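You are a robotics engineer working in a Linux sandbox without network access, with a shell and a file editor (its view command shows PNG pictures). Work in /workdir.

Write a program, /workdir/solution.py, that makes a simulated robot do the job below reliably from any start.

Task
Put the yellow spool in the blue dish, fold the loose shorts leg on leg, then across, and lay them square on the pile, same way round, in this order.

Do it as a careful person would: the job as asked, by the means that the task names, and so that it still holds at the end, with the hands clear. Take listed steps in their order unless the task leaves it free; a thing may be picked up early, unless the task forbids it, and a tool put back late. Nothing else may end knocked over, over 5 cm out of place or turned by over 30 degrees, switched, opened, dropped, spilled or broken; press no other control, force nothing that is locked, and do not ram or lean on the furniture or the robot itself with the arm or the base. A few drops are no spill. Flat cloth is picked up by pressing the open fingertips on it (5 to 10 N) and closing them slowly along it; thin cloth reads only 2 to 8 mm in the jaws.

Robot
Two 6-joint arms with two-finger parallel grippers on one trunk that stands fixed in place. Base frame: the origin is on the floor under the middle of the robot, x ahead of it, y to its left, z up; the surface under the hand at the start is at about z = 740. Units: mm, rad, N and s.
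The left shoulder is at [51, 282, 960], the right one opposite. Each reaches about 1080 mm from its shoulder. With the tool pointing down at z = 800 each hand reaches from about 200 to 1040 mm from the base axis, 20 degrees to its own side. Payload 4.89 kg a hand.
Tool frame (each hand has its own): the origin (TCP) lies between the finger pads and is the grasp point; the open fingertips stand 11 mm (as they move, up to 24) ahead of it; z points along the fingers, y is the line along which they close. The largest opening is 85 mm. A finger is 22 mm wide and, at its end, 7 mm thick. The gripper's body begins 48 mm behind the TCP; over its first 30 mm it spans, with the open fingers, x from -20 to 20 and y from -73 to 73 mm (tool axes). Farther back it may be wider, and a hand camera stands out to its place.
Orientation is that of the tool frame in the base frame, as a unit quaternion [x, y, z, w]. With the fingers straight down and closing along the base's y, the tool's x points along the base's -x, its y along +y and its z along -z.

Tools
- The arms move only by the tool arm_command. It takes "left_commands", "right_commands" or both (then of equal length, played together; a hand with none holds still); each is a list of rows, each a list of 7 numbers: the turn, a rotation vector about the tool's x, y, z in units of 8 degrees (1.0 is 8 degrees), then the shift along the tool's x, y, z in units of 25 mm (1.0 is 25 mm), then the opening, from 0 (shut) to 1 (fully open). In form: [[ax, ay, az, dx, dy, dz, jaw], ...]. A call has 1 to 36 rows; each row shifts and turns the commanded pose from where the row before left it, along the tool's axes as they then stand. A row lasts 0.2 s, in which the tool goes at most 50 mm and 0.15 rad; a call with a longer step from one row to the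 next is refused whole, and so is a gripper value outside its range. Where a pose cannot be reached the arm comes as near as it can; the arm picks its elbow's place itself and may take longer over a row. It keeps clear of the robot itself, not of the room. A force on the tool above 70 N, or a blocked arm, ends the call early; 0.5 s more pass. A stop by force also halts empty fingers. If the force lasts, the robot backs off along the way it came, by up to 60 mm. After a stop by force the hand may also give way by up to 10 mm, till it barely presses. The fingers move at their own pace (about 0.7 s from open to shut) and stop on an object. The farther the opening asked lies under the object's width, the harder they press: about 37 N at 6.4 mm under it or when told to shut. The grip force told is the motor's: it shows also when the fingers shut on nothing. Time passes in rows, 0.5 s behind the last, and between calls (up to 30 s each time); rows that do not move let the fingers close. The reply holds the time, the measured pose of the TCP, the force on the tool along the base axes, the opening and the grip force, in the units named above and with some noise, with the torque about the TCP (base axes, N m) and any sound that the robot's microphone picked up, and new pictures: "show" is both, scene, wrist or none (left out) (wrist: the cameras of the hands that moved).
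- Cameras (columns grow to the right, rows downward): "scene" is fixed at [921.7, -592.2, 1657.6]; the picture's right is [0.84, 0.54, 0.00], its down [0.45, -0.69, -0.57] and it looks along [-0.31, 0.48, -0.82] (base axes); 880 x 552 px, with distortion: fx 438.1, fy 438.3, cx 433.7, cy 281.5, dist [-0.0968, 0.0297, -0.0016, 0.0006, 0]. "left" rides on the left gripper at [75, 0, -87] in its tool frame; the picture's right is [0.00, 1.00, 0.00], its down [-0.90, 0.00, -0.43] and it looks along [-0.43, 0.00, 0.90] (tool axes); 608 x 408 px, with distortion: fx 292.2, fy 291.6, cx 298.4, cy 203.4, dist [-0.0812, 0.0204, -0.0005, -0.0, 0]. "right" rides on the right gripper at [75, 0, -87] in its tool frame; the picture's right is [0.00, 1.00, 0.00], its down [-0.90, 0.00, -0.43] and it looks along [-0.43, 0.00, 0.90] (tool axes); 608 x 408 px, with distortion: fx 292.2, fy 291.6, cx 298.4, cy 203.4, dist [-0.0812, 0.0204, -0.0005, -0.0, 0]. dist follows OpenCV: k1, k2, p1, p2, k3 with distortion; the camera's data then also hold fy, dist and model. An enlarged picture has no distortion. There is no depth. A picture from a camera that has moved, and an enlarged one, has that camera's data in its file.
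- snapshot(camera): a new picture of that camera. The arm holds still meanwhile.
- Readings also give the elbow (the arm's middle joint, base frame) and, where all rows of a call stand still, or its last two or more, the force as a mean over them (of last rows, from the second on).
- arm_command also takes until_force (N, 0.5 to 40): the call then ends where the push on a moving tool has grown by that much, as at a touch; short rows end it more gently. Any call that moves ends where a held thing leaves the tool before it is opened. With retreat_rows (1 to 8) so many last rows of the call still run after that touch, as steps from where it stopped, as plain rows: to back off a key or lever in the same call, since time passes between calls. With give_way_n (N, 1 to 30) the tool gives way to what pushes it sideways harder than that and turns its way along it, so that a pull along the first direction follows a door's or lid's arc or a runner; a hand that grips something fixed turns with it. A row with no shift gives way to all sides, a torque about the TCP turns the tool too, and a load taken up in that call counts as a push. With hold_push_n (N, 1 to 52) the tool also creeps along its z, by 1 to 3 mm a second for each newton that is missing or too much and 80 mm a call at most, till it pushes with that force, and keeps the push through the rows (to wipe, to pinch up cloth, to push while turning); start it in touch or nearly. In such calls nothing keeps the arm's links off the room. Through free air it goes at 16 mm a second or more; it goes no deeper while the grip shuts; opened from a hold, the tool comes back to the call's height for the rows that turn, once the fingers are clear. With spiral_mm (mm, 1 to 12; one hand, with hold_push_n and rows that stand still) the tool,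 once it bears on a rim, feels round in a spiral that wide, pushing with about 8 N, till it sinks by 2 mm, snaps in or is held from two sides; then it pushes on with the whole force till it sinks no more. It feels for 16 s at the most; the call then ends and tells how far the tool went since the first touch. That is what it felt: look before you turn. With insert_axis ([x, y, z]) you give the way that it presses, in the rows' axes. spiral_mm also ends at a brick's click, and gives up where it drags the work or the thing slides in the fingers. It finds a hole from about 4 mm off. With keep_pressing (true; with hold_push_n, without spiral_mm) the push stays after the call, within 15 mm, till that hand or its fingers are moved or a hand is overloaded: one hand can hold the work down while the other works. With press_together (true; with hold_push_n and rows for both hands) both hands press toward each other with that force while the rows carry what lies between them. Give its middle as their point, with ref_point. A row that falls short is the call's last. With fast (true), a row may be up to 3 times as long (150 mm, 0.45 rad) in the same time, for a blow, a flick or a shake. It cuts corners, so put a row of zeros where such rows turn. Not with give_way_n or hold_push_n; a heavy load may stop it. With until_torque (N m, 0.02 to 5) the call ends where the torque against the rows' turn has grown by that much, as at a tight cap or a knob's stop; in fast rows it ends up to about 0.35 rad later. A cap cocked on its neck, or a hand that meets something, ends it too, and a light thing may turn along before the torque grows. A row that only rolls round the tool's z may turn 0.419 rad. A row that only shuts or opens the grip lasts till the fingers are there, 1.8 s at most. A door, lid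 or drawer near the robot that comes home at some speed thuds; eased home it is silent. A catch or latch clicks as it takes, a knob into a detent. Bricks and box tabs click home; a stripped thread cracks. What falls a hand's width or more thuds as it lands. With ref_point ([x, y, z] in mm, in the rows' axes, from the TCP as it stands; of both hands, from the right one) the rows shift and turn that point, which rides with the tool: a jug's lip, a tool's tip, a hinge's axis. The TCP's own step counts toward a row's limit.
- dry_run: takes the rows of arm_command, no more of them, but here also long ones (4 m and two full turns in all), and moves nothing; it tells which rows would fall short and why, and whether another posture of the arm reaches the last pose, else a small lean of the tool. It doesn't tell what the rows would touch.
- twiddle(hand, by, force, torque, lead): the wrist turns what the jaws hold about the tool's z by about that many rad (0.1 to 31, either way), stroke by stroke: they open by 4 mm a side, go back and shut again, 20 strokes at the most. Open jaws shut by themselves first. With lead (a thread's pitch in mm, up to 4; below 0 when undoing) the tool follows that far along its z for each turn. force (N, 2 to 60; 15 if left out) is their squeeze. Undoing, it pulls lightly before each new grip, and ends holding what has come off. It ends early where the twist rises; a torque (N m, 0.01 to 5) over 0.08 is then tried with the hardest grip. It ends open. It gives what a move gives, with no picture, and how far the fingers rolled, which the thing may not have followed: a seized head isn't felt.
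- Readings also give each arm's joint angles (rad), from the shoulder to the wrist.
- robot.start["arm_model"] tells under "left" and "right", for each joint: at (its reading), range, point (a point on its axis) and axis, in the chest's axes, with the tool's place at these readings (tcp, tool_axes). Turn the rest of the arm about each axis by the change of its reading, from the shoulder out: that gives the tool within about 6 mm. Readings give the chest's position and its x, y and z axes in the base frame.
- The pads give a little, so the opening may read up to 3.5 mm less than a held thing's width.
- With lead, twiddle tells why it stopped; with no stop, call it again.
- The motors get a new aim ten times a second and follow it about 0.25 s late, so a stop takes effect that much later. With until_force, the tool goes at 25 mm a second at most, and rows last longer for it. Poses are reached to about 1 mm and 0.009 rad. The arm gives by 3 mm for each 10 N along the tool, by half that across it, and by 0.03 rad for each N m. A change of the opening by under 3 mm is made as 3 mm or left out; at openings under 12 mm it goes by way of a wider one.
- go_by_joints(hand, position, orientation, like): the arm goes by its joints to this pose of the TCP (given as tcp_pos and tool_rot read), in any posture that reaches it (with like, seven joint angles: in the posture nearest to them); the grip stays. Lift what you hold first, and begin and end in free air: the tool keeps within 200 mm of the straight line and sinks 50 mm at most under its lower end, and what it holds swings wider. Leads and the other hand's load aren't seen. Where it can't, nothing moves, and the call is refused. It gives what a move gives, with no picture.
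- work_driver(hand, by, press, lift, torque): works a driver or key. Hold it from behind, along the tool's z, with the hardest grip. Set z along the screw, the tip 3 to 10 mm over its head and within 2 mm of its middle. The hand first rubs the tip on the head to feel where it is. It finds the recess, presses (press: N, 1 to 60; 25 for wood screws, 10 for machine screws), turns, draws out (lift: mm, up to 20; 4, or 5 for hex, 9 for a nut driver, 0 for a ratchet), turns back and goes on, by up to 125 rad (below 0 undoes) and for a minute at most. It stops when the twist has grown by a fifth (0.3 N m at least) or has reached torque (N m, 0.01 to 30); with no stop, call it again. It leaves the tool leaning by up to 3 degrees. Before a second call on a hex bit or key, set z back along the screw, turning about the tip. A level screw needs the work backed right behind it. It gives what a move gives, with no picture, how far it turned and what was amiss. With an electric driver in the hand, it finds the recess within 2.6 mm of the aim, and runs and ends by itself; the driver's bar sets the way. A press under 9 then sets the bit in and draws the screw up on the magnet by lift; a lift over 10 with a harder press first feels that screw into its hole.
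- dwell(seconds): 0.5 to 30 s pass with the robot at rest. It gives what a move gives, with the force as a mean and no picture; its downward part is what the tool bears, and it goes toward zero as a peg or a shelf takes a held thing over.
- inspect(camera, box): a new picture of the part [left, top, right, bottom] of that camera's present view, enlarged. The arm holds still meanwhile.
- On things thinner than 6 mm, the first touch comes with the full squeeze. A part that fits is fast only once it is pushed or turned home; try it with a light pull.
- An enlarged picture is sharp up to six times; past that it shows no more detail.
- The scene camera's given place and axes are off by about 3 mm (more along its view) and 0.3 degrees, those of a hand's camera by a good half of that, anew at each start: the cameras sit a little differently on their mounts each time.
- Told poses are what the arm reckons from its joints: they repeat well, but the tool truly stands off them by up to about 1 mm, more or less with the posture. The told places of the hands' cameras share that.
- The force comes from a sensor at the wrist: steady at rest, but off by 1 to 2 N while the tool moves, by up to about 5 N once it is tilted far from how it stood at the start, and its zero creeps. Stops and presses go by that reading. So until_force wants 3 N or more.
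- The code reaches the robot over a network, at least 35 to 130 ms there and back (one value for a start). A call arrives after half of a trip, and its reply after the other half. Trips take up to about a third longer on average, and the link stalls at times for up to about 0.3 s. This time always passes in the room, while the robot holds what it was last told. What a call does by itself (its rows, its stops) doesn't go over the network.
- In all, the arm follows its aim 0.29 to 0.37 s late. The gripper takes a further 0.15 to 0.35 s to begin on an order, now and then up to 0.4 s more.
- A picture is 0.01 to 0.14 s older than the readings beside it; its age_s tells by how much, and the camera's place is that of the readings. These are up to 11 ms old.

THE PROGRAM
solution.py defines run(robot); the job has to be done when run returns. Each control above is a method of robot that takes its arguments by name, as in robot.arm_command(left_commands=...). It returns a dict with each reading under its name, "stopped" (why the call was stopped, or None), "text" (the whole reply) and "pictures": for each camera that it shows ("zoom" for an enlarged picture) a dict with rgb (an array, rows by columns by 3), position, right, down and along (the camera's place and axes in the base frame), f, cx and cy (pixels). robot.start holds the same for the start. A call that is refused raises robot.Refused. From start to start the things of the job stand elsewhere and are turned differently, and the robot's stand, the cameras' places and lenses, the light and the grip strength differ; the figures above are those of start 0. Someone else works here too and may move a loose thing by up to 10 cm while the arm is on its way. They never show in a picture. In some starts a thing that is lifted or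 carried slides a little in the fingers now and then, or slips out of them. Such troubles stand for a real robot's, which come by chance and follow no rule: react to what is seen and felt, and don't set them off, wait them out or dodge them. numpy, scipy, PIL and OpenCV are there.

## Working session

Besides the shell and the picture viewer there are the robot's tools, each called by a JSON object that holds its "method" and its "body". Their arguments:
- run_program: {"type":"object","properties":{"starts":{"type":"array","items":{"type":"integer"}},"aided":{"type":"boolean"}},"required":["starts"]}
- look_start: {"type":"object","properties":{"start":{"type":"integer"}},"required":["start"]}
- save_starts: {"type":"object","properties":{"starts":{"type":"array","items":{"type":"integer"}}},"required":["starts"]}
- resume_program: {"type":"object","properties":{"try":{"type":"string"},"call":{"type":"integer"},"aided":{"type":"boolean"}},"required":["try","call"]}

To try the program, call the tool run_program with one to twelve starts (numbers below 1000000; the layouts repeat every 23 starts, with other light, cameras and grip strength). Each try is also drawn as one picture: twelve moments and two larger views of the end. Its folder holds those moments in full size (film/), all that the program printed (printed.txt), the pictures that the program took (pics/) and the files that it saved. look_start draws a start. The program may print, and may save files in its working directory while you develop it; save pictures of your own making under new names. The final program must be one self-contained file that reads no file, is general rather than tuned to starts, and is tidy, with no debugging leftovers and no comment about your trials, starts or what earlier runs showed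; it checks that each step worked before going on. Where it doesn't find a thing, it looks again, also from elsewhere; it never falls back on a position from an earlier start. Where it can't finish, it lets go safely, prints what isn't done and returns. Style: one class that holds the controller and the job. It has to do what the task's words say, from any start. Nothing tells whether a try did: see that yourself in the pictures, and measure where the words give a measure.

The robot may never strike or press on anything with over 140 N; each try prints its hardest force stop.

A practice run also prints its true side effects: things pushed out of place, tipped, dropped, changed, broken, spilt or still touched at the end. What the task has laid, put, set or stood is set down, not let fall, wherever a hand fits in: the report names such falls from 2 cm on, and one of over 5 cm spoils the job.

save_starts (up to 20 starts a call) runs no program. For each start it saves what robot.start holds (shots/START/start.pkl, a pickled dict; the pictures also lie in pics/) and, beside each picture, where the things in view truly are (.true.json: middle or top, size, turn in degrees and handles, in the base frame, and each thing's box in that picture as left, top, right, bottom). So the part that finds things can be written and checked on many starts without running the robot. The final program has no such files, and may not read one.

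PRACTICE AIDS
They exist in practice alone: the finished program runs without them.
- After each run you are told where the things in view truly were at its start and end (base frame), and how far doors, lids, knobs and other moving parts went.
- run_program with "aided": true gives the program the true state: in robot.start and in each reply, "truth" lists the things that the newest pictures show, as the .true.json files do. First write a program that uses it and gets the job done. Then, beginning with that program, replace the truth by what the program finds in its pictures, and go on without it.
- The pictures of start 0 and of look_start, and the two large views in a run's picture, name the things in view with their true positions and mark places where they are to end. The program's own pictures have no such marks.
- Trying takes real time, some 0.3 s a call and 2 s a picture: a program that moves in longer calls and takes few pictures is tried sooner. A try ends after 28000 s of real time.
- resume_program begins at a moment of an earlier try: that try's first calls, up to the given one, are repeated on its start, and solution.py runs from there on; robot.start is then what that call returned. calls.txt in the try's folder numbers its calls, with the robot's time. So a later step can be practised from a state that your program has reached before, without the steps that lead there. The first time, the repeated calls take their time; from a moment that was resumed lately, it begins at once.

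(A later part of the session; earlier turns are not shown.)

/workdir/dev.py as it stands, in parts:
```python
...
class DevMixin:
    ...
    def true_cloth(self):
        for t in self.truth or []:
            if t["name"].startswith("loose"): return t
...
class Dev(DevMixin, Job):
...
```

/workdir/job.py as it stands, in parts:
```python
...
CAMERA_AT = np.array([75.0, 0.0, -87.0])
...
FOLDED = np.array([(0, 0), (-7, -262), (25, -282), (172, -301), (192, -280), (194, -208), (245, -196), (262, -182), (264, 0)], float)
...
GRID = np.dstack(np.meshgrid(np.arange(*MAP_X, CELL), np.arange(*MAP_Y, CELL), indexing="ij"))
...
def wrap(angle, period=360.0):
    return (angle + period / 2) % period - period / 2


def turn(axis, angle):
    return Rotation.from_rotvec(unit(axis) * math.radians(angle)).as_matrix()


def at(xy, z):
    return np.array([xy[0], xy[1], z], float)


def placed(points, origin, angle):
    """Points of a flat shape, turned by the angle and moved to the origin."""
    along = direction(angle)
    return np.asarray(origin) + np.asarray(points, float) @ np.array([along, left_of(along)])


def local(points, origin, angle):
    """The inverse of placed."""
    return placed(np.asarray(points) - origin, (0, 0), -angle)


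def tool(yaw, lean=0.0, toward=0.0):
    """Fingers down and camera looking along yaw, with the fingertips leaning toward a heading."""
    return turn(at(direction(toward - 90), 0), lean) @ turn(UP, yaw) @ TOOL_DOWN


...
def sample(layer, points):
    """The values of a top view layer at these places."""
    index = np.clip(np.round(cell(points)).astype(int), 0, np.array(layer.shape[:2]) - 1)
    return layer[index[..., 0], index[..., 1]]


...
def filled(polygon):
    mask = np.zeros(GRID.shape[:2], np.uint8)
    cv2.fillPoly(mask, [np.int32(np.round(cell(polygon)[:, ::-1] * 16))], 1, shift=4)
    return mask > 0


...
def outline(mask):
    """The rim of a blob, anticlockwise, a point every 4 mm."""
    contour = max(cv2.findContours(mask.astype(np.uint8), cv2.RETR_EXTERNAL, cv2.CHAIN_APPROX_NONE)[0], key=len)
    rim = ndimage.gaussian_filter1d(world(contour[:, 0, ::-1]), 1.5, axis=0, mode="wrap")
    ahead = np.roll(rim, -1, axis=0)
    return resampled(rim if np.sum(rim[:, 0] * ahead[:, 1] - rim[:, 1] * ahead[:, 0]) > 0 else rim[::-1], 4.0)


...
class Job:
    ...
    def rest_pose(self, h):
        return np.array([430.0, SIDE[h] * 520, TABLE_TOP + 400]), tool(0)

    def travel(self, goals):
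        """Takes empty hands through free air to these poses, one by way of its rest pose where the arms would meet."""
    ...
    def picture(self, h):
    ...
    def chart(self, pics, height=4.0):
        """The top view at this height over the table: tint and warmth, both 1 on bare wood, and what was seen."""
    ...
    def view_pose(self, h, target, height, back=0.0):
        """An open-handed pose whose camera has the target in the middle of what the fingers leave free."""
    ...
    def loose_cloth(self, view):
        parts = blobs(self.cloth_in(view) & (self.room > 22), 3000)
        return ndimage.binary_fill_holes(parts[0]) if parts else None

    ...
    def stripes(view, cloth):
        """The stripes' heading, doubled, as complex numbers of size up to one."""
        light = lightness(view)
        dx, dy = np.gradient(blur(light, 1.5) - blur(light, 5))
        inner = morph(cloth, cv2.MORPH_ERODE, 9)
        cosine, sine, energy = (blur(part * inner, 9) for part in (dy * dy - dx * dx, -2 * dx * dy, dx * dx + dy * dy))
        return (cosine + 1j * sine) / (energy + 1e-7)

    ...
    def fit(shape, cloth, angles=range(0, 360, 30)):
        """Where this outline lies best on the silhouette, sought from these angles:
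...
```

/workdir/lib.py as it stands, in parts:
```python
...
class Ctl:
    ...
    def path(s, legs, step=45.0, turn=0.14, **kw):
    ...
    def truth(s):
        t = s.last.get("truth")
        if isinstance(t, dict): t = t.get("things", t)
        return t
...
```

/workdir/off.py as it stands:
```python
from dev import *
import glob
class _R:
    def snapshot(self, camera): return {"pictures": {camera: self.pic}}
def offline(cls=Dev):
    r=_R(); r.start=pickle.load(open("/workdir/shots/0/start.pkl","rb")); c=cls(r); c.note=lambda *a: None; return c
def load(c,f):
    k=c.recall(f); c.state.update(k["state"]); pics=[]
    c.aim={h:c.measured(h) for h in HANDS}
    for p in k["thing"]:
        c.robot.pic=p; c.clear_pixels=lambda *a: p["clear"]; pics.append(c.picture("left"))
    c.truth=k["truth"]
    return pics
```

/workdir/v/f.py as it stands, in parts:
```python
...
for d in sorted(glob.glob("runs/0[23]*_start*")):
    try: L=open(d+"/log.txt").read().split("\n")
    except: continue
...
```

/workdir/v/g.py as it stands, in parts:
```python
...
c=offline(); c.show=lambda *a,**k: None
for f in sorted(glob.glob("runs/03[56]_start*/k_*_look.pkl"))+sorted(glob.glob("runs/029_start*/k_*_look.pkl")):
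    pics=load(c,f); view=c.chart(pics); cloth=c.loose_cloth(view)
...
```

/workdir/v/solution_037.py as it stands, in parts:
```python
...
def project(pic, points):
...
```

View /workdir/v/s.jpg

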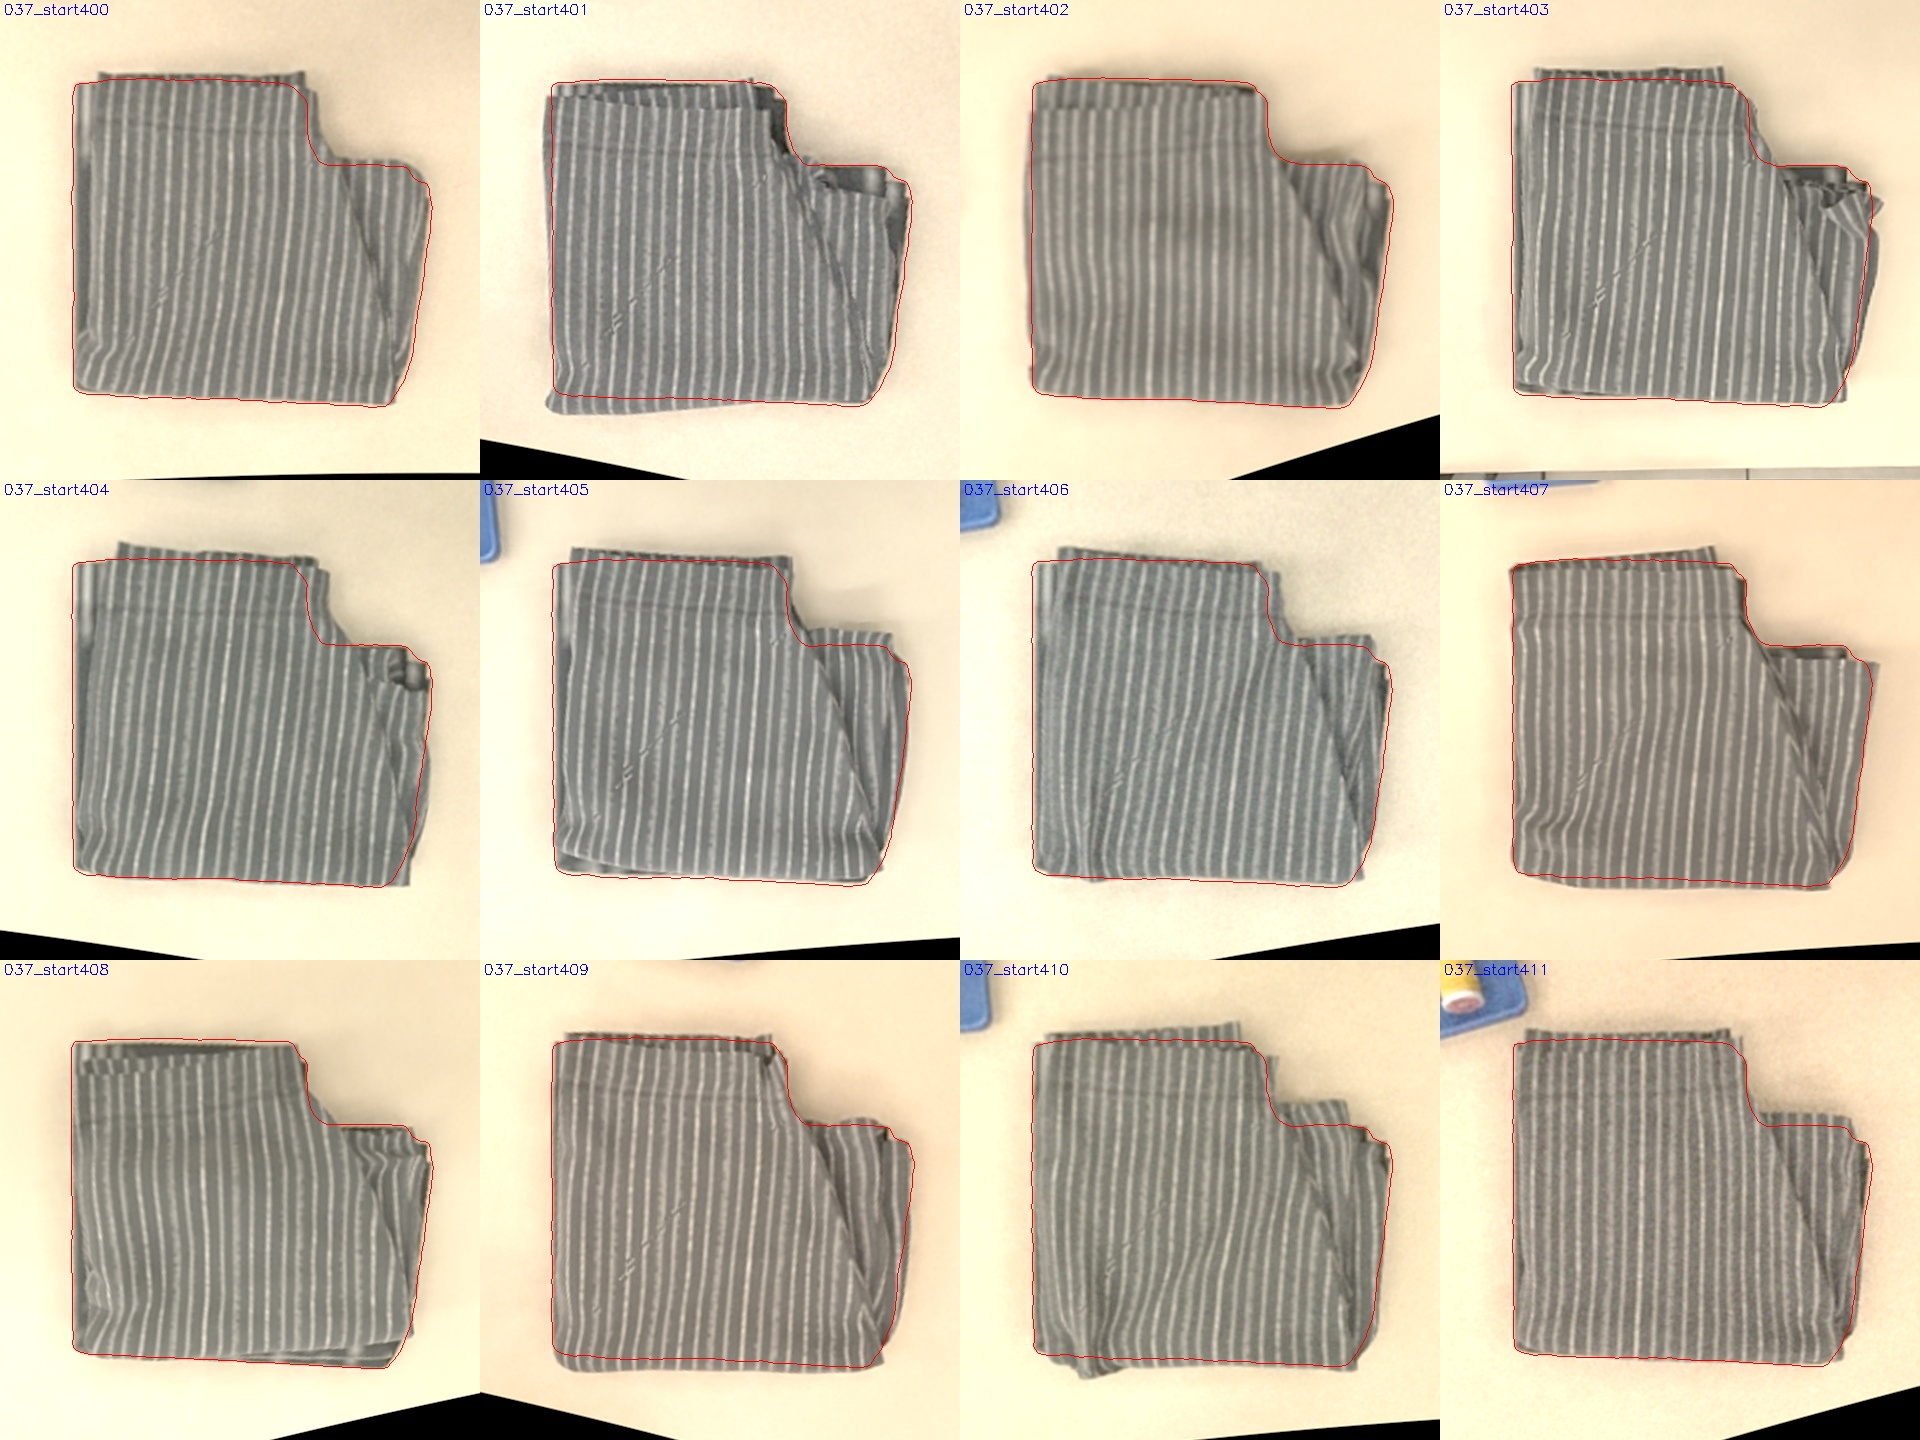

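```bash
cd /workdir; python3 - <<'E'
import json,glob
for f in sorted(glob.glob("shots/0/**/*.true.json",recursive=True))+sorted(glob.glob("pics/*.true.json"))[:2]:
    print(f); 
    for t in json.load(open(f)) if isinstance(json.load(open(f)),list) else json.load(open(f)).get("things",[]):
        if "shorts" in t["name"]: print("  ",t)
E
ls runs/037_start410 runs/037_start410/film; ls shots | tr '\n' ' '
```

```text
shots/0/pics/000_left.true.json
   {'name': 'loose pinstripe shorts', 'centre': [645.0, 306.0, 776.0], 'corners': [[755.0, 215.0, 743.0], [651.0, 426.0, 741.0], [538.0, 340.0, 793.0], [633.0, 176.0, 741.0]], 'top_z': 866.0, 'own_corners': [[594.0, 303.0, 741.0], [634.0, 191.0, 741.0], [743.0, 212.0, 744.0], [721.0, 361.0, 742.0]], 'lies_open': 0.17, 'neck': [686.0, 239.0, 741.0], 'box': [239, 76, 444, 250]}
shots/0/pics/000_right.true.json
   {'name': 'loose pinstripe shorts', 'centre': [645.0, 306.0, 776.0], 'corners': [[755.0, 215.0, 743.0], [651.0, 426.0, 741.0], [538.0, 340.0, 793.0], [633.0, 176.0, 741.0]], 'top_z': 866.0, 'own_corners': [[594.0, 303.0, 741.0], [634.0, 191.0, 741.0], [743.0, 212.0, 744.0], [721.0, 361.0, 742.0]], 'lies_open': 0.17, 'neck': [686.0, 239.0, 741.0], 'box': [527, 148, 613, 268]}
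shots/0/pics/000_scene.true.json
   {'name': 'loose pinstripe shorts', 'centre': [645.0, 306.0, 776.0], 'corners': [[755.0, 215.0, 743.0], [651.0, 426.0, 741.0], [538.0, 340.0, 793.0], [633.0, 176.0, 741.0]], 'top_z': 866.0, 'own_corners': [[594.0, 303.0, 741.0], [634.0, 191.0, 741.0], [743.0, 212.0, 744.0], [721.0, 361.0, 742.0]], 'lies_open': 0.17, 'neck': [686.0, 239.0, 741.0], 'box': [480, 164, 559, 248]}
runs/037_start410:
calls.txt
film
film.png
pics
printed.txt
solution.py

runs/037_start410/film:
00_0s.png
01_20s.png
02_40s.png
03_57s.png
04_88s.png
05_111s.png
06_135s.png
07_169s.png
08_207s.png
09_238s.png
10_280s.png
11_322s.png
0 1 10 11 12 13 14 15 16 17 18 19 2 20 21 22 3 4 5 6 7 8 9 
```

```bash
cd /workdir; cat > v/tr.py <<'E'
import sys,json; sys.path.insert(0,"/workdir")
from off import *
def things(f):
    j=json.load(open(f)); return j if isinstance(j,list) else j.get("things",[])
for n in range(23):
    seen={}
    for f in glob.glob(f"shots/{n}/pics/*.true.json"):
        for t in things(f):
            if t["name"].startswith("folded"): seen[t["centre"][2]]=t
    for t in seen.values(): print(n,{k:v for k,v in t.items() if k not in("box","name")})
E
python3 v/tr.py | head -30; python3 - <<'E'
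import sys; sys.path.insert(0,"/workdir")
from off import *
for f in sorted(glob.glob("runs/036_start*/k_*_pile.pkl")):
    k=pickle.load(open(f,"rb")); T=k["mem"]["target"]
    if T is None: continue
    print(f[5:-9],end=" ")
    for t in k["truth"]:
        if t["name"].startswith("loose"): print("corners",np.round(local(np.array(t["corners"])[:,:2],*T)).astype(int).tolist(),"mid",np.round(local(t["centre"][:2],*T)),end=" ")
        if t["name"].startswith("folded") and t["centre"][2]>760: print("| pile",np.round(local(t["centre"][:2],*T)),t.get("size"),end=" ")
    print()
E
```

```text
5 {'centre': [569.0, -553.0, 764.0], 'size': [317.0, 278.0, 16.0], 'yaw': -81.0, 'tilt': 0, 'foot_top_z': [756.0, 772.0]}
5 {'centre': [554.0, -564.0, 748.0], 'size': [317.0, 278.0, 16.0], 'yaw': -83.0, 'tilt': 0, 'foot_top_z': [737.0, 758.0]}
7 {'centre': [604.0, -709.0, 764.0], 'size': [317.0, 278.0, 16.0], 'yaw': -88.0, 'tilt': 0, 'foot_top_z': [756.0, 772.0]}
7 {'centre': [585.0, -723.0, 748.0], 'size': [317.0, 278.0, 16.0], 'yaw': -91.0, 'tilt': 0, 'foot_top_z': [737.0, 758.0]}
9 {'centre': [617.0, -489.0, 764.0], 'size': [317.0, 278.0, 16.0], 'yaw': -91.0, 'tilt': 0, 'foot_top_z': [756.0, 772.0]}
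10 {'centre': [491.0, -746.0, 764.0], 'size': [317.0, 278.0, 16.0], 'yaw': -78.0, 'tilt': 0, 'foot_top_z': [756.0, 772.0]}
10 {'centre': [477.0, -755.0, 748.0], 'size': [317.0, 278.0, 16.0], 'yaw': -81.0, 'tilt': 0, 'foot_top_z': [737.0, 758.0]}
11 {'centre': [620.0, -649.0, 764.0], 'size': [317.0, 278.0, 16.0], 'yaw': -108.0, 'tilt': 0, 'foot_top_z': [756.0, 772.0]}
11 {'centre': [609.0, -644.0, 748.0], 'size': [317.0, 278.0, 16.0], 'yaw': -111.0, 'tilt': 0, 'foot_top_z': [737.0, 758.0]}
13 {'centre': [589.0, -466.0, 764.0], 'size': [317.0, 278.0, 16.0], 'yaw': -81.0, 'tilt': 0, 'foot_top_z': [756.0, 772.0]}
13 {'centre': [574.0, -476.0, 748.0], 'size': [317.0, 278.0, 16.0], 'yaw': -83.0, 'tilt': 0, 'foot_top_z': [737.0, 758.0]}
14 {'centre': [643.0, -618.0, 764.0], 'size': [317.0, 278.0, 16.0], 'yaw': -95.0, 'tilt': 0, 'foot_top_z': [756.0, 772.0]}
14 {'centre': [623.0, -623.0, 748.0], 'size': [317.0, 278.0, 16.0], 'yaw': -98.0, 'tilt': 0, 'foot_top_z': [737.0, 758.0]}
15 {'centre': [450.0, -631.0, 764.0], 'size': [317.0, 278.0, 16.0], 'yaw': -100.0, 'tilt': 0, 'foot_top_z': [756.0, 772.0]}
16 {'centre': [585.0, -384.0, 764.0], 'size': [317.0, 278.0, 16.0], 'yaw': -94.0, 'tilt': 0, 'foot_top_z': [756.0, 772.0]}
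16 {'centre': [565.0, -390.0, 748.0], 'size': [317.0, 278.0, 16.0], 'yaw': -97.0, 'tilt': 0, 'foot_top_z': [737.0, 758.0]}
18 {'centre': [446.0, -561.0, 764.0], 'size': [317.0, 278.0, 16.0], 'yaw': -76.0, 'tilt': 0, 'foot_top_z': [756.0, 772.0]}
18 {'centre': [431.0, -569.0, 748.0], 'size': [317.0, 278.0, 16.0], 'yaw': -78.0, 'tilt': 0, 'foot_top_z': [737.0, 758.0]}
20 {'centre': [602.0, -415.0, 764.0], 'size': [317.0, 278.0, 16.0], 'yaw': -106.0, 'tilt': 0, 'foot_top_z': [756.0, 772.0]}
20 {'centre': [589.0, -412.0, 748.0], 'size': [317.0, 278.0, 16.0], 'yaw': -109.0, 'tilt': 0, 'foot_top_z': [737.0, 758.0]}
21 {'centre': [469.0, -495.0, 764.0], 'size': [317.0, 278.0, 16.0], 'yaw': -83.0, 'tilt': 0, 'foot_top_z': [756.0, 772.0]}
21 {'centre': [453.0, -506.0, 748.0], 'size': [317.0, 278.0, 16.0], 'yaw': -85.0, 'tilt': 0, 'foot_top_z': [737.0, 758.0]}
036_start286/k_26 corners [[179, -284], [267, -7], [10, 1], [0, -266]] mid [ 116. -130.] | pile [ 132. -151.] [317.0, 278.0, 16.0] 
036_start287/k_26 corners [[287, -34], [20, -13], [-5, -279], [160, -307]] mid [ 122. -148.] | pile [ 135. -153.] [317.0, 278.0, 16.0] 
036_start287/k_28 corners [[265, -10], [17, -12], [0, -278], [160, -306]] mid [ 121. -144.] | pile [ 135. -153.] [317.0, 278.0, 16.0] 
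036_start290/k_34 corners [[271, -33], [11, -3], [-7, -262], [173, -288]] mid [ 109. -139.] | pile [ 130. -148.] [317.0, 278.0, 16.0] 
036_start293/k_28 corners [[248, 10], [8, -8], [12, -282], [249, -181]] mid [ 112. -119.] | pile [ 135. -153.] [317.0, 278.0, 16.0] 
036_start293/k_30 corners [[250, -10], [9, -12], [15, -283], [245, -206]] mid [ 114. -125.] | pile [ 135. -153.] [317.0, 278.0, 16.0] 
036_start293/k_32 corners [[250, -10], [9, -12], [15, -283], [245, -206]] mid [ 114. -125.] | pile [ 135. -153.] [317.0, 278.0, 16.0] 
036_start293/k_33 corners [[-65, 692], [-183, 694], [-196, 457], [-21, 462]] mid [-132.  568.] | pile [ 135. -153.] [317.0, 278.0, 16.0] 
036_start298/k_30 corners [[197, -254], [243, 17], [-20, -3], [0, -268]] mid [ 102. -118.] | pile [ 132. -154.] [317.0, 278.0, 16.0] 
036_start298/k_32 corners [[198, -254], [255, -1], [-13, -4], [-5, -263]] mid [ 107. -123.] | pile [ 132. -154.] [317.0, 278.0, 16.0] 
036_start298/k_34 corners [[255, -1], [-9, -9], [1, -272], [187, -274]] mid [ 110. -128.] | pile [ 132. -154.] [317.0, 278.0, 16.0] 
036_start298/k_36 corners [[183, -289], [253, -4], [-9, -22], [7, -284]] mid [ 113. -138.] | pile [ 132. -154.] [317.0, 278.0, 16.0] 
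036_start299/k_24 corners [[185, -292], [269, -16], [12, 3], [-2, -266]] mid [ 116. -136.] | pile [ 131. -150.] [317.0, 278.0, 16.0] 
036_start301/k_34 corners [[190, 53], [-44, -15], [-7, -270], [183, -241]] mid [  81. -107.] | pile [ 133. -149.] [317.0, 278.0, 16.0] 
036_start301/k_36 corners [[192, 46], [-38, -26], [-5, -274], [185, -265]] mid [  88. -117.] | pile [ 133. -149.] [317.0, 278.0, 16.0] 
036_start301/k_38 corners [[261, -7], [-12, -18], [-2, -274], [185, -269]] mid [ 107. -130.] | pile [ 133. -149.] [317.0, 278.0, 16.0] 
036_start301/k_40 corners [[260, -7], [-11, -25], [0, -275], [181, -275]] mid [ 109. -132.] | pile [ 133. -149.] [317.0, 278.0, 16.0] 
036_start301/k_42 corners [[260, -8], [-13, -29], [6, -277], [280, -157]] mid [ 110. -135.] | pile [ 133. -149.] [317.0, 278.0, 16.0] 
036_start316/k_24 corners [[261, -5], [15, -4], [6, -274], [206, -261]] mid [ 115. -130.] | pile [ 137. -152.] [317.0, 278.0, 16.0] 
036_start324/k_28 corners [[231, 6], [-36, -3], [-7, -273], [183, -243]] mid [  91. -118.] | pile [ 131. -152.] [317.0, 278.0, 16.0] 
036_start324/k_30 corners [[230, 0], [-31, -24], [9, -293], [195, -275]] mid [ 101. -135.] | pile [ 131. -152.] [317.0, 278.0, 16.0] 
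036_start324/k_32 corners [[261, -14], [-18, -15], [16, -292], [195, -276]] mid [ 111. -137.] | pile [ 131. -152.] [317.0, 278.0, 16.0] 
036_start324/k_34 corners [[269, -20], [-13, -14], [22, -293], [196, -276]] mid [ 115. -136.] | pile [ 131. -152.] [317.0, 278.0, 16.0] 
036_start339/k_22 corners [[273, -10], [14, -1], [6, -267], [181, -276]] mid [ 119. -131.] | pile [ 133. -147.] [317.0, 278.0, 16.0] 
036_start347/k_26 corners [[207, 35], [-47, -8], [-2, -273], [186, -209]] mid [  82. -110.] | pile [ 134. -148.] [317.0, 278.0, 16.0] 
036_start347/k_28 corners [[201, 28], [-49, -29], [2, -287], [191, -235]] mid [  85. -123.] | pile [ 134. -148.] [317.0, 278.0, 16.0] 
036_start347/k_30 corners [[243, -2], [-18, -23], [5, -288], [254, -201]] mid [ 102. -131.] | pile [ 134. -148.] [317.0, 278.0, 16.0] 
036_start347/k_32 corners [[254, -11], [-15, -30], [13, -286], [262, -200]] mid [ 107. -133.] | pile [ 134. -148.] [317.0, 278.0, 16.0] 
036_start347/k_34 corners [[255, -12], [-14, -31], [18, -285], [254, -210]] mid [ 107. -134.] | pile [ 134. -148.] [317.0, 278.0, 16.0] 
036_start347/k_36 corners [[254, -14], [-15, -40], [29, -291], [252, -214]] mid [ 110. -138.] | pile [ 134. -148.] [317.0, 278.0, 16.0] 
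036_start347/k_38 corners [[260, -22], [-14, -40], [28, -291], [260, -202]] mid [ 112. -139.] | pile [ 134. -148.] [317.0, 278.0, 16.0] 
036_start347/k_40 corners [[260, -22], [-14, -40], [28, -291], [260, -202]] mid [ 112. -139.] | pile [ 134. -148.] [317.0, 278.0, 16.0] 
036_start347/k_41 corners [[-189, 506], [-233, 681], [-411, 597], [-340, 423]] mid [-296.  545.] | pile [ 134. -148.] [317.0, 278.0, 16.0] 
```

```bash
cd /workdir; cat > solution.py <<'E'
import sys, traceback
sys.path.insert(0, "/workdir")
from dev import *
def run(robot):
    c = Dev(robot); out = []
    c.travel({"left": c.rest_pose("left"), "right": c.view_pose("right", (617, -489), 560)})
    robot.dwell(seconds=1.0); out.append(c.picture("right"))
    top = [t for t in c.truth if t["name"].startswith("folded")]
    print(top); top = max(top, key=lambda t: t["centre"][2])
    for u, v in ((40, -158), (-120, 158), (120, 158), (139, -30), (-139, -110)):
        xy = placed((u, v), top["centre"][:2], top["yaw"] + 90)
        rot = tool(0) @ turn([0, 1, 0], 15)
        c.travel({"right": (at(xy, 772 + 220) - rot @ CAMERA_AT, rot, 1.0)})
        robot.dwell(seconds=1.0); out.append(c.picture("right"))
    pickle.dump((top, out), open("pile.pkl", "wb"))
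E
```

```text
(no output)
```

{"method": "run_program", "body": {"starts": [9,13], "aided": true}}

```text
start 9: the program ran to its end; ended at 22 s after 18 calls; force stops 0; side effects: none; picture: runs/038_start9/film.png
truly, at the start (base frame, mm): yellow spool middle [693.0, -167.0, 758.0], turned -134.0 degrees; fold dish top [898.0, -320.0, 744.0], turned -90.0 degrees; loose pinstripe shorts middle [687.0, 334.0, 776.0], its own corners (two of the hem, then the upper outer ends) [[642.0, 357.0, 741.0], [620.0, 240.0, 741.0], [725.0, 204.0, 744.0], [780.0, 344.0, 742.0]], the middle of its top edge [690.0, 256.0, 741.0], 17% lying open; folded pinstripe shorts middle [617.0, -489.0, 764.0], turned -91.0 degrees
truly, at the end (base frame, mm): yellow spool middle [693.0, -167.0, 758.0], turned -134.0 degrees; fold dish top [898.0, -320.0, 744.0], turned -90.0 degrees; loose pinstripe shorts middle [687.0, 334.0, 776.0], its own corners (two of the hem, then the upper outer ends) [[642.0, 357.0, 741.0], [620.0, 240.0, 741.0], [725.0, 204.0, 744.0], [780.0, 344.0, 742.0]], the middle of its top edge [690.0, 256.0, 741.0], 17% lying open; folded pinstripe shorts middle [617.0, -489.0, 764.0], turned -91.0 degrees; folded pinstripe shorts middle [598.0, -501.0, 748.0], turned -94.0 degrees
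[{'name': 'folded pinstripe shorts', 'centre': [617.0, -489.0, 764.0], 'size': [317.0, 278.0, 16.0], 'yaw': -91.0, 'tilt': 0, 'foot_top_z': [756.0, 772.0]}]

start 13: the program ran to its end; ended at 23 s after 18 calls; force stops 0; side effects: none; picture: runs/038_start13/film.png
truly, at the start (base frame, mm): yellow spool middle [663.0, -93.0, 758.0], turned 70.0 degrees; fold dish top [848.0, -370.0, 744.0], turned -90.0 degrees; loose pinstripe shorts middle [631.0, 281.0, 776.0], its own corners (two of the hem, then the upper outer ends) [[580.0, 279.0, 741.0], [617.0, 167.0, 741.0], [726.0, 185.0, 744.0], [709.0, 334.0, 742.0]], the middle of its top edge [671.0, 214.0, 741.0], 17% lying open; folded pinstripe shorts middle [589.0, -466.0, 764.0], turned -81.0 degrees; folded pinstripe shorts middle [574.0, -476.0, 748.0], turned -83.0 degrees
truly, at the end (base frame, mm): yellow spool middle [663.0, -93.0, 758.0], turned 70.0 degrees; fold dish top [848.0, -370.0, 744.0], turned -90.0 degrees; loose pinstripe shorts middle [631.0, 281.0, 776.0], its own corners (two of the hem, then the upper outer ends) [[580.0, 279.0, 741.0], [617.0, 167.0, 741.0], [726.0, 185.0, 744.0], [709.0, 334.0, 742.0]], the middle of its top edge [671.0, 214.0, 741.0], 17% lying open; folded pinstripe shorts middle [589.0, -466.0, 764.0], turned -81.0 degrees; folded pinstripe shorts middle [574.0, -476.0, 748.0], turned -83.0 degrees; blue dish middle [848.0, -370.0, 751.0], turned -90.0 degrees
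[{'name': 'folded pinstripe shorts', 'centre': [589.0, -466.0, 764.0], 'size': [317.0, 278.0, 16.0], 'yaw': -81.0, 'tilt': 0, 'foot_top_z': [756.0, 772.0]}]
```

```bash
cd /workdir; cp v/solution_037.py solution.py; python3 - <<'E'
import sys; sys.path.insert(0,"/workdir")
from off import *
ims=[]
for d in ("9",):
    top,pics=pickle.load(open(f"runs/038_start{d}/pile.pkl","rb")); px=640
    for p in pics:
        G=placed(np.dstack(np.meshgrid(np.linspace(200,-200,px),np.linspace(200,-200,px),indexing="ij")),top["centre"][:2],top["yaw"]+90)
        u,v,_=project(p,np.dstack([G,np.full(G.shape[:2],772)])); im=cv2.remap(p["rgb"],u.astype(np.float32),v.astype(np.float32),cv2.INTER_CUBIC).astype(np.float32)
        im=np.ascontiguousarray((np.clip(im/np.percentile(im,90),0,1)**.6*255).astype(np.uint8)[...,::-1]); q=lambda p: np.int32(np.round(((200,200)-np.array(p)[...,::-1])*px/400))
        cv2.polylines(im,[q([(139,158.5),(139,-158.5),(-139,-158.5),(-139,158.5)])],True,(0,0,255),1)
        n=q(local(p["position"][:2],top["centre"][:2],top["yaw"]+90)); cv2.drawMarker(im,tuple(n.tolist()),(255,0,0),cv2.MARKER_CROSS,14,1); ims.append(im)
cv2.imwrite("v/s.jpg",np.vstack([np.hstack(ims[:3]),np.hstack(ims[3:])]))
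E
```

```text
(no output)
```

View /workdir/v/s.jpg

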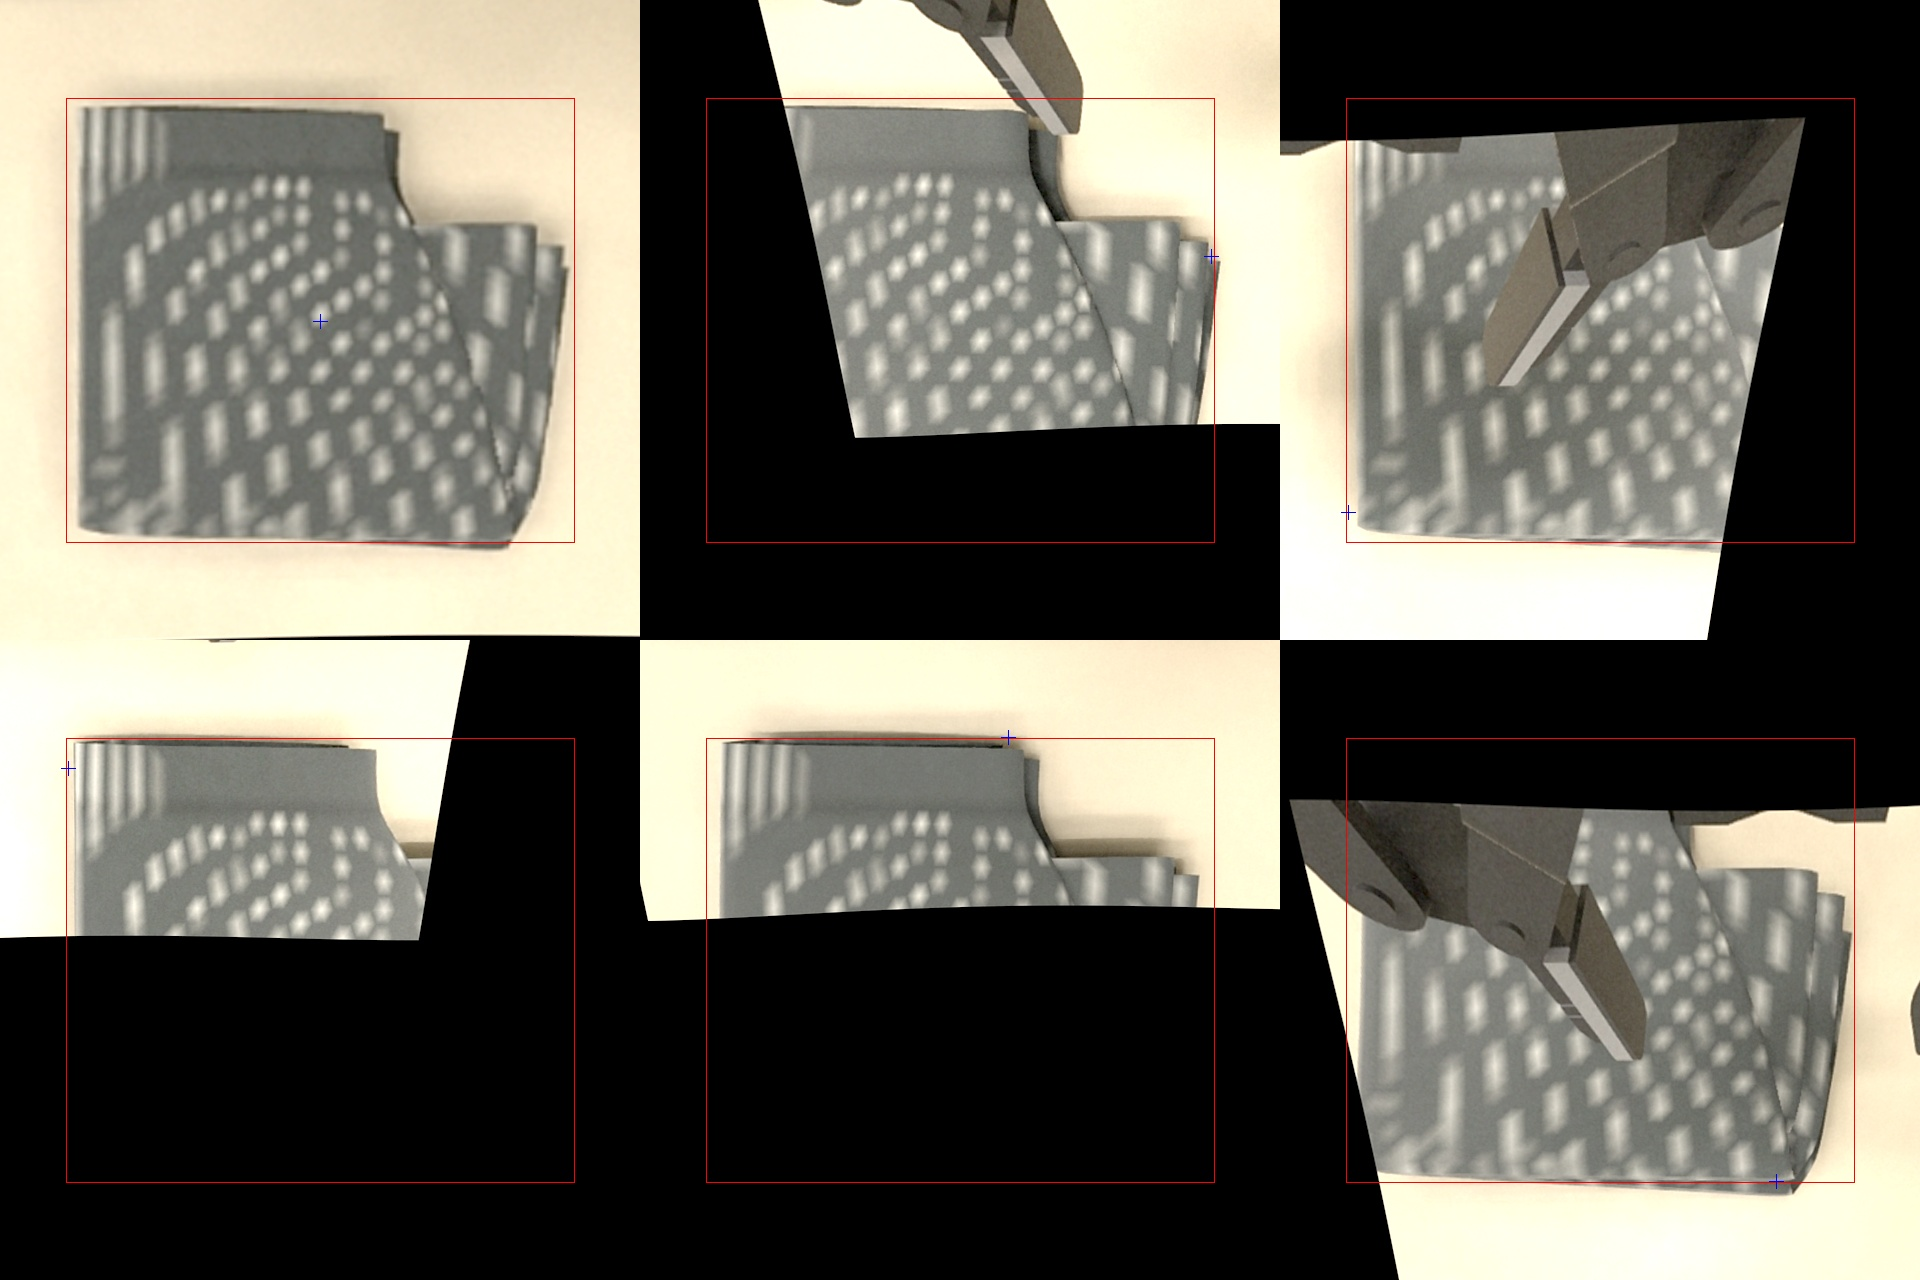

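```bash
cd /workdir; cat > v/z.py <<'E'
import sys,re; sys.path.insert(0,"/workdir")
from off import *
c=offline(); c.show=lambda *a,**k: None; ims=[]; px=320
for d in sorted(glob.glob("runs/03[56]_start*"))+sorted(glob.glob("runs/029_start*")):
    log=open(d+"/log.txt").read()
    for m in re.finditer(r"kept (\d+) look\n(?:[^\n]*truth[^\n]*\n)?[^\n]*\] fit 9 [^\n]*misfit ([\d.]+)",log):
        if float(m[2])>36: continue
        f=f"{d}/k_{int(m[1]):02d}_look.pkl"; pics=load(c,f); view=c.chart(pics,16); cloth=c.loose_cloth(view)
        o,a,mf=c.fit(FOLDED,cloth); P=local(GRID[cloth],o,a)
        top=cloth&filled(placed([(50,-25),(240,-25),(240,-160),(50,-200)],o,a)); g=wrap(np.angle(c.stripes(view,cloth)[top].mean(),deg=True)/2-a,180)
        R=local(outline(cloth),o,a)
        l=R[(R[:,1]>-40)&(R[:,0]>30)&(R[:,0]<230)]; la=math.degrees(math.atan(np.polyfit(l[:,0],l[:,1],1)[0]))
        n=R[(R[:,0]<30)&(R[:,1]<-30)&(R[:,1]>-230)]; na=-math.degrees(math.atan(np.polyfit(n[:,1],n[:,0],1)[0]))
        Q=local(GRID[cloth],o,a+la); size=np.ptp(Q,axis=0)+2; mr=sorted(cv2.minAreaRect(np.float32(GRID[cloth]))[1])
        t=c.true_cloth(); oc=local(np.array(t["own_corners"]+[t["neck"]])[:,:2],o,a+la)-(Q[:,0].min(),Q[:,1].max())
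        print(f[5:-9],f"grain {g:.1f} left edge {la:.1f} near edge {na:.1f} size {np.round(size)} minrect {np.round(mr)}",np.round(oc).astype(int).tolist(),flush=True)
        k=px/400; G=placed(np.dstack(np.meshgrid(np.linspace(330,-70,px),np.linspace(60,-340,px),indexing="ij")),o,a+la)
        im=np.ascontiguousarray((np.clip(sample(view["tint"],G)*(1,.93,.8),0,1)**.6*255).astype(np.uint8)[...,::-1]); q=lambda p: np.int32(np.round(((60,330)-np.array(p)[...,::-1])*k))
        cv2.polylines(im,[q(FOLDED)],True,(0,0,255),1); cv2.putText(im,f[5:-9],(3,14),0,0.45,(255,0,0),1); ims.append(im)
ims=ims[:24]; n=6; ims+=[np.zeros_like(ims[0])]*(-len(ims)%n)
cv2.imwrite("v/s.jpg",np.vstack([np.hstack(ims[i:i+n]) for i in range(0,len(ims),n)]))
E
python3 v/z.py
```

```text
035_start191/k_28 grain -1.2 left edge 1.0 near edge 0.2 size [290. 292.] minrect [285. 289.] [[197, -282], [171, -269], [276, -193], [275, -174], [287, -13]]
035_start195/k_42 grain 0.0 left edge 1.2 near edge 1.1 size [288. 296.] minrect [287. 294.] [[195, -271], [159, -288], [287, -196], [291, -175], [289, -21]]
035_start201/k_18 grain -0.2 left edge 0.7 near edge -0.1 size [282. 298.] minrect [280. 296.] [[162, -271], [187, -287], [285, -177], [277, -192], [283, -7]]
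035_start206/k_20 grain 1.9 left edge 1.6 near edge -0.5 size [289. 297.] minrect [285. 293.] [[149, -279], [187, -292], [290, -191], [284, -175], [288, 0]]
035_start209/k_32 grain -0.1 left edge 1.4 near edge -0.9 size [288. 297.] minrect [286. 294.] [[198, -252], [171, -280], [277, -192], [282, -174], [287, -17]]
035_start218/k_22 grain -0.1 left edge 3.6 near edge 2.3 size [290. 289.] minrect [286. 289.] [[176, -274], [203, -241], [282, -176], [275, -181], [289, -13]]
035_start229/k_22 grain -1.8 left edge -0.0 near edge -1.0 size [296. 288.] minrect [286. 294.] [[178, -285], [212, -263], [283, -186], [278, -187], [292, -11]]
035_start247/k_18 grain -0.3 left edge 0.3 near edge 3.1 size [291. 289.] minrect [287. 288.] [[139, -250], [203, -280], [285, -195], [285, -182], [291, -3]]
035_start255/k_22 grain -3.7 left edge 1.1 near edge 1.0 size [293. 288.] minrect [286. 290.] [[157, -261], [190, -275], [284, -187], [270, -186], [290, -18]]
035_start278/k_22 grain -2.5 left edge 2.1 near edge 0.3 size [286. 302.] minrect [282. 298.] [[171, -297], [182, -282], [287, -170], [266, -197], [284, -24]]
036_start286/k_22 grain 0.9 left edge 6.0 near edge -0.1 size [299. 299.] minrect [283. 294.] [[168, -284], [186, -280], [291, -183], [275, -190], [299, -20]]
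036_start287/k_22 grain -1.6 left edge 2.6 near edge 2.4 size [293. 294.] minrect [285. 290.] [[159, -276], [179, -285], [291, -183], [277, -196], [295, -24]]
036_start290/k_30 grain -1.2 left edge -0.6 near edge 2.4 size [294. 282.] minrect [279. 292.] [[172, -260], [209, -263], [286, -178], [277, -178], [292, -12]]
036_start293/k_24 grain -0.1 left edge -0.6 near edge 0.9 size [290. 306.] minrect [287. 301.] [[178, -275], [213, -257], [274, -188], [283, -198], [289, -19]]
036_start298/k_26 grain -1.7 left edge -0.9 near edge -0.1 size [294. 290.] minrect [287. 291.] [[174, -273], [215, -264], [286, -186], [282, -186], [292, -6]]
036_start299/k_20 grain 0.1 left edge -0.4 near edge -0.4 size [286. 290.] minrect [284. 288.] [[174, -260], [203, -280], [278, -187], [285, -183], [282, 1]]
036_start301/k_30 grain 2.4 left edge 4.6 near edge -0.8 size [307. 285.] minrect [286. 296.] [[176, -266], [193, -273], [300, -160], [276, -189], [304, -19]]
036_start316/k_20 grain -2.9 left edge 1.0 near edge 0.9 size [294. 295.] minrect [291. 291.] [[174, -263], [197, -295], [291, -185], [282, -198], [292, -18]]
036_start324/k_24 grain -0.9 left edge -0.7 near edge 0.5 size [293. 296.] minrect [291. 294.] [[181, -283], [199, -269], [288, -172], [283, -182], [293, -13]]
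036_start339/k_18 grain -3.3 left edge 2.4 near edge -1.1 size [297. 302.] minrect [289. 302.] [[173, -265], [177, -291], [291, -177], [270, -194], [295, -15]]
036_start347/k_22 grain 0.2 left edge 2.9 near edge 4.4 size [296. 286.] minrect [282. 295.] [[186, -259], [210, -266], [285, -175], [286, -190], [291, -7]]
029_start139/k_24 grain -0.4 left edge 0.9 near edge 1.1 size [295. 296.] minrect [293. 294.] [[156, -283], [201, -257], [287, -172], [281, -188], [293, -19]]
029_start140/k_20 grain -0.9 left edge 0.1 near edge 2.1 size [290. 294.] minrect [288. 291.] [[149, -250], [200, -277], [287, -185], [276, -195], [288, -17]]
029_start142/k_22 grain -2.4 left edge 1.8 near edge 2.0 size [287. 286.] minrect [284. 284.] [[182, -253], [188, -279], [289, -177], [269, -198], [286, -24]]
029_start145/k_26 grain -0.8 left edge 0.6 near edge 1.1 size [289. 285.] minrect [283. 287.] [[172, -239], [207, -266], [285, -187], [283, -176], [291, -7]]
029_start146/k_20 grain -0.2 left edge 1.0 near edge -0.2 size [282. 294.] minrect [278. 293.] [[164, -266], [189, -286], [278, -182], [270, -193], [279, -9]]
029_start150/k_26 grain -0.2 left edge 0.2 near edge 1.4 size [280. 292.] minrect [277. 290.] [[194, -259], [170, -272], [275, -193], [276, -184], [280, -14]]
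029_start155/k_18 grain -1.2 left edge -0.0 near edge 0.1 size [291. 293.] minrect [288. 292.] [[169, -267], [200, -279], [279, -192], [284, -189], [291, -4]]
029_start160/k_28 grain -2.3 left edge -0.7 near edge 0.9 size [289. 287.] minrect [285. 286.] [[210, -256], [172, -267], [284, -188], [279, -183], [291, -14]]
029_start163/k_20 grain 0.6 left edge 1.2 near edge -0.1 size [284. 301.] minrect [278. 301.] [[138, -273], [190, -292], [280, -183], [268, -192], [281, -15]]
029_start178/k_30 grain -2.3 left edge 0.0 near edge 0.0 size [284. 292.] minrect [281. 289.] [[157, -276], [192, -269], [280, -178], [275, -196], [281, -15]]
029_start186/k_30 grain -0.5 left edge 0.2 near edge 0.2 size [288. 294.] minrect [286. 292.] [[150, -289], [190, -275], [279, -172], [285, -188], [289, -1]]
```

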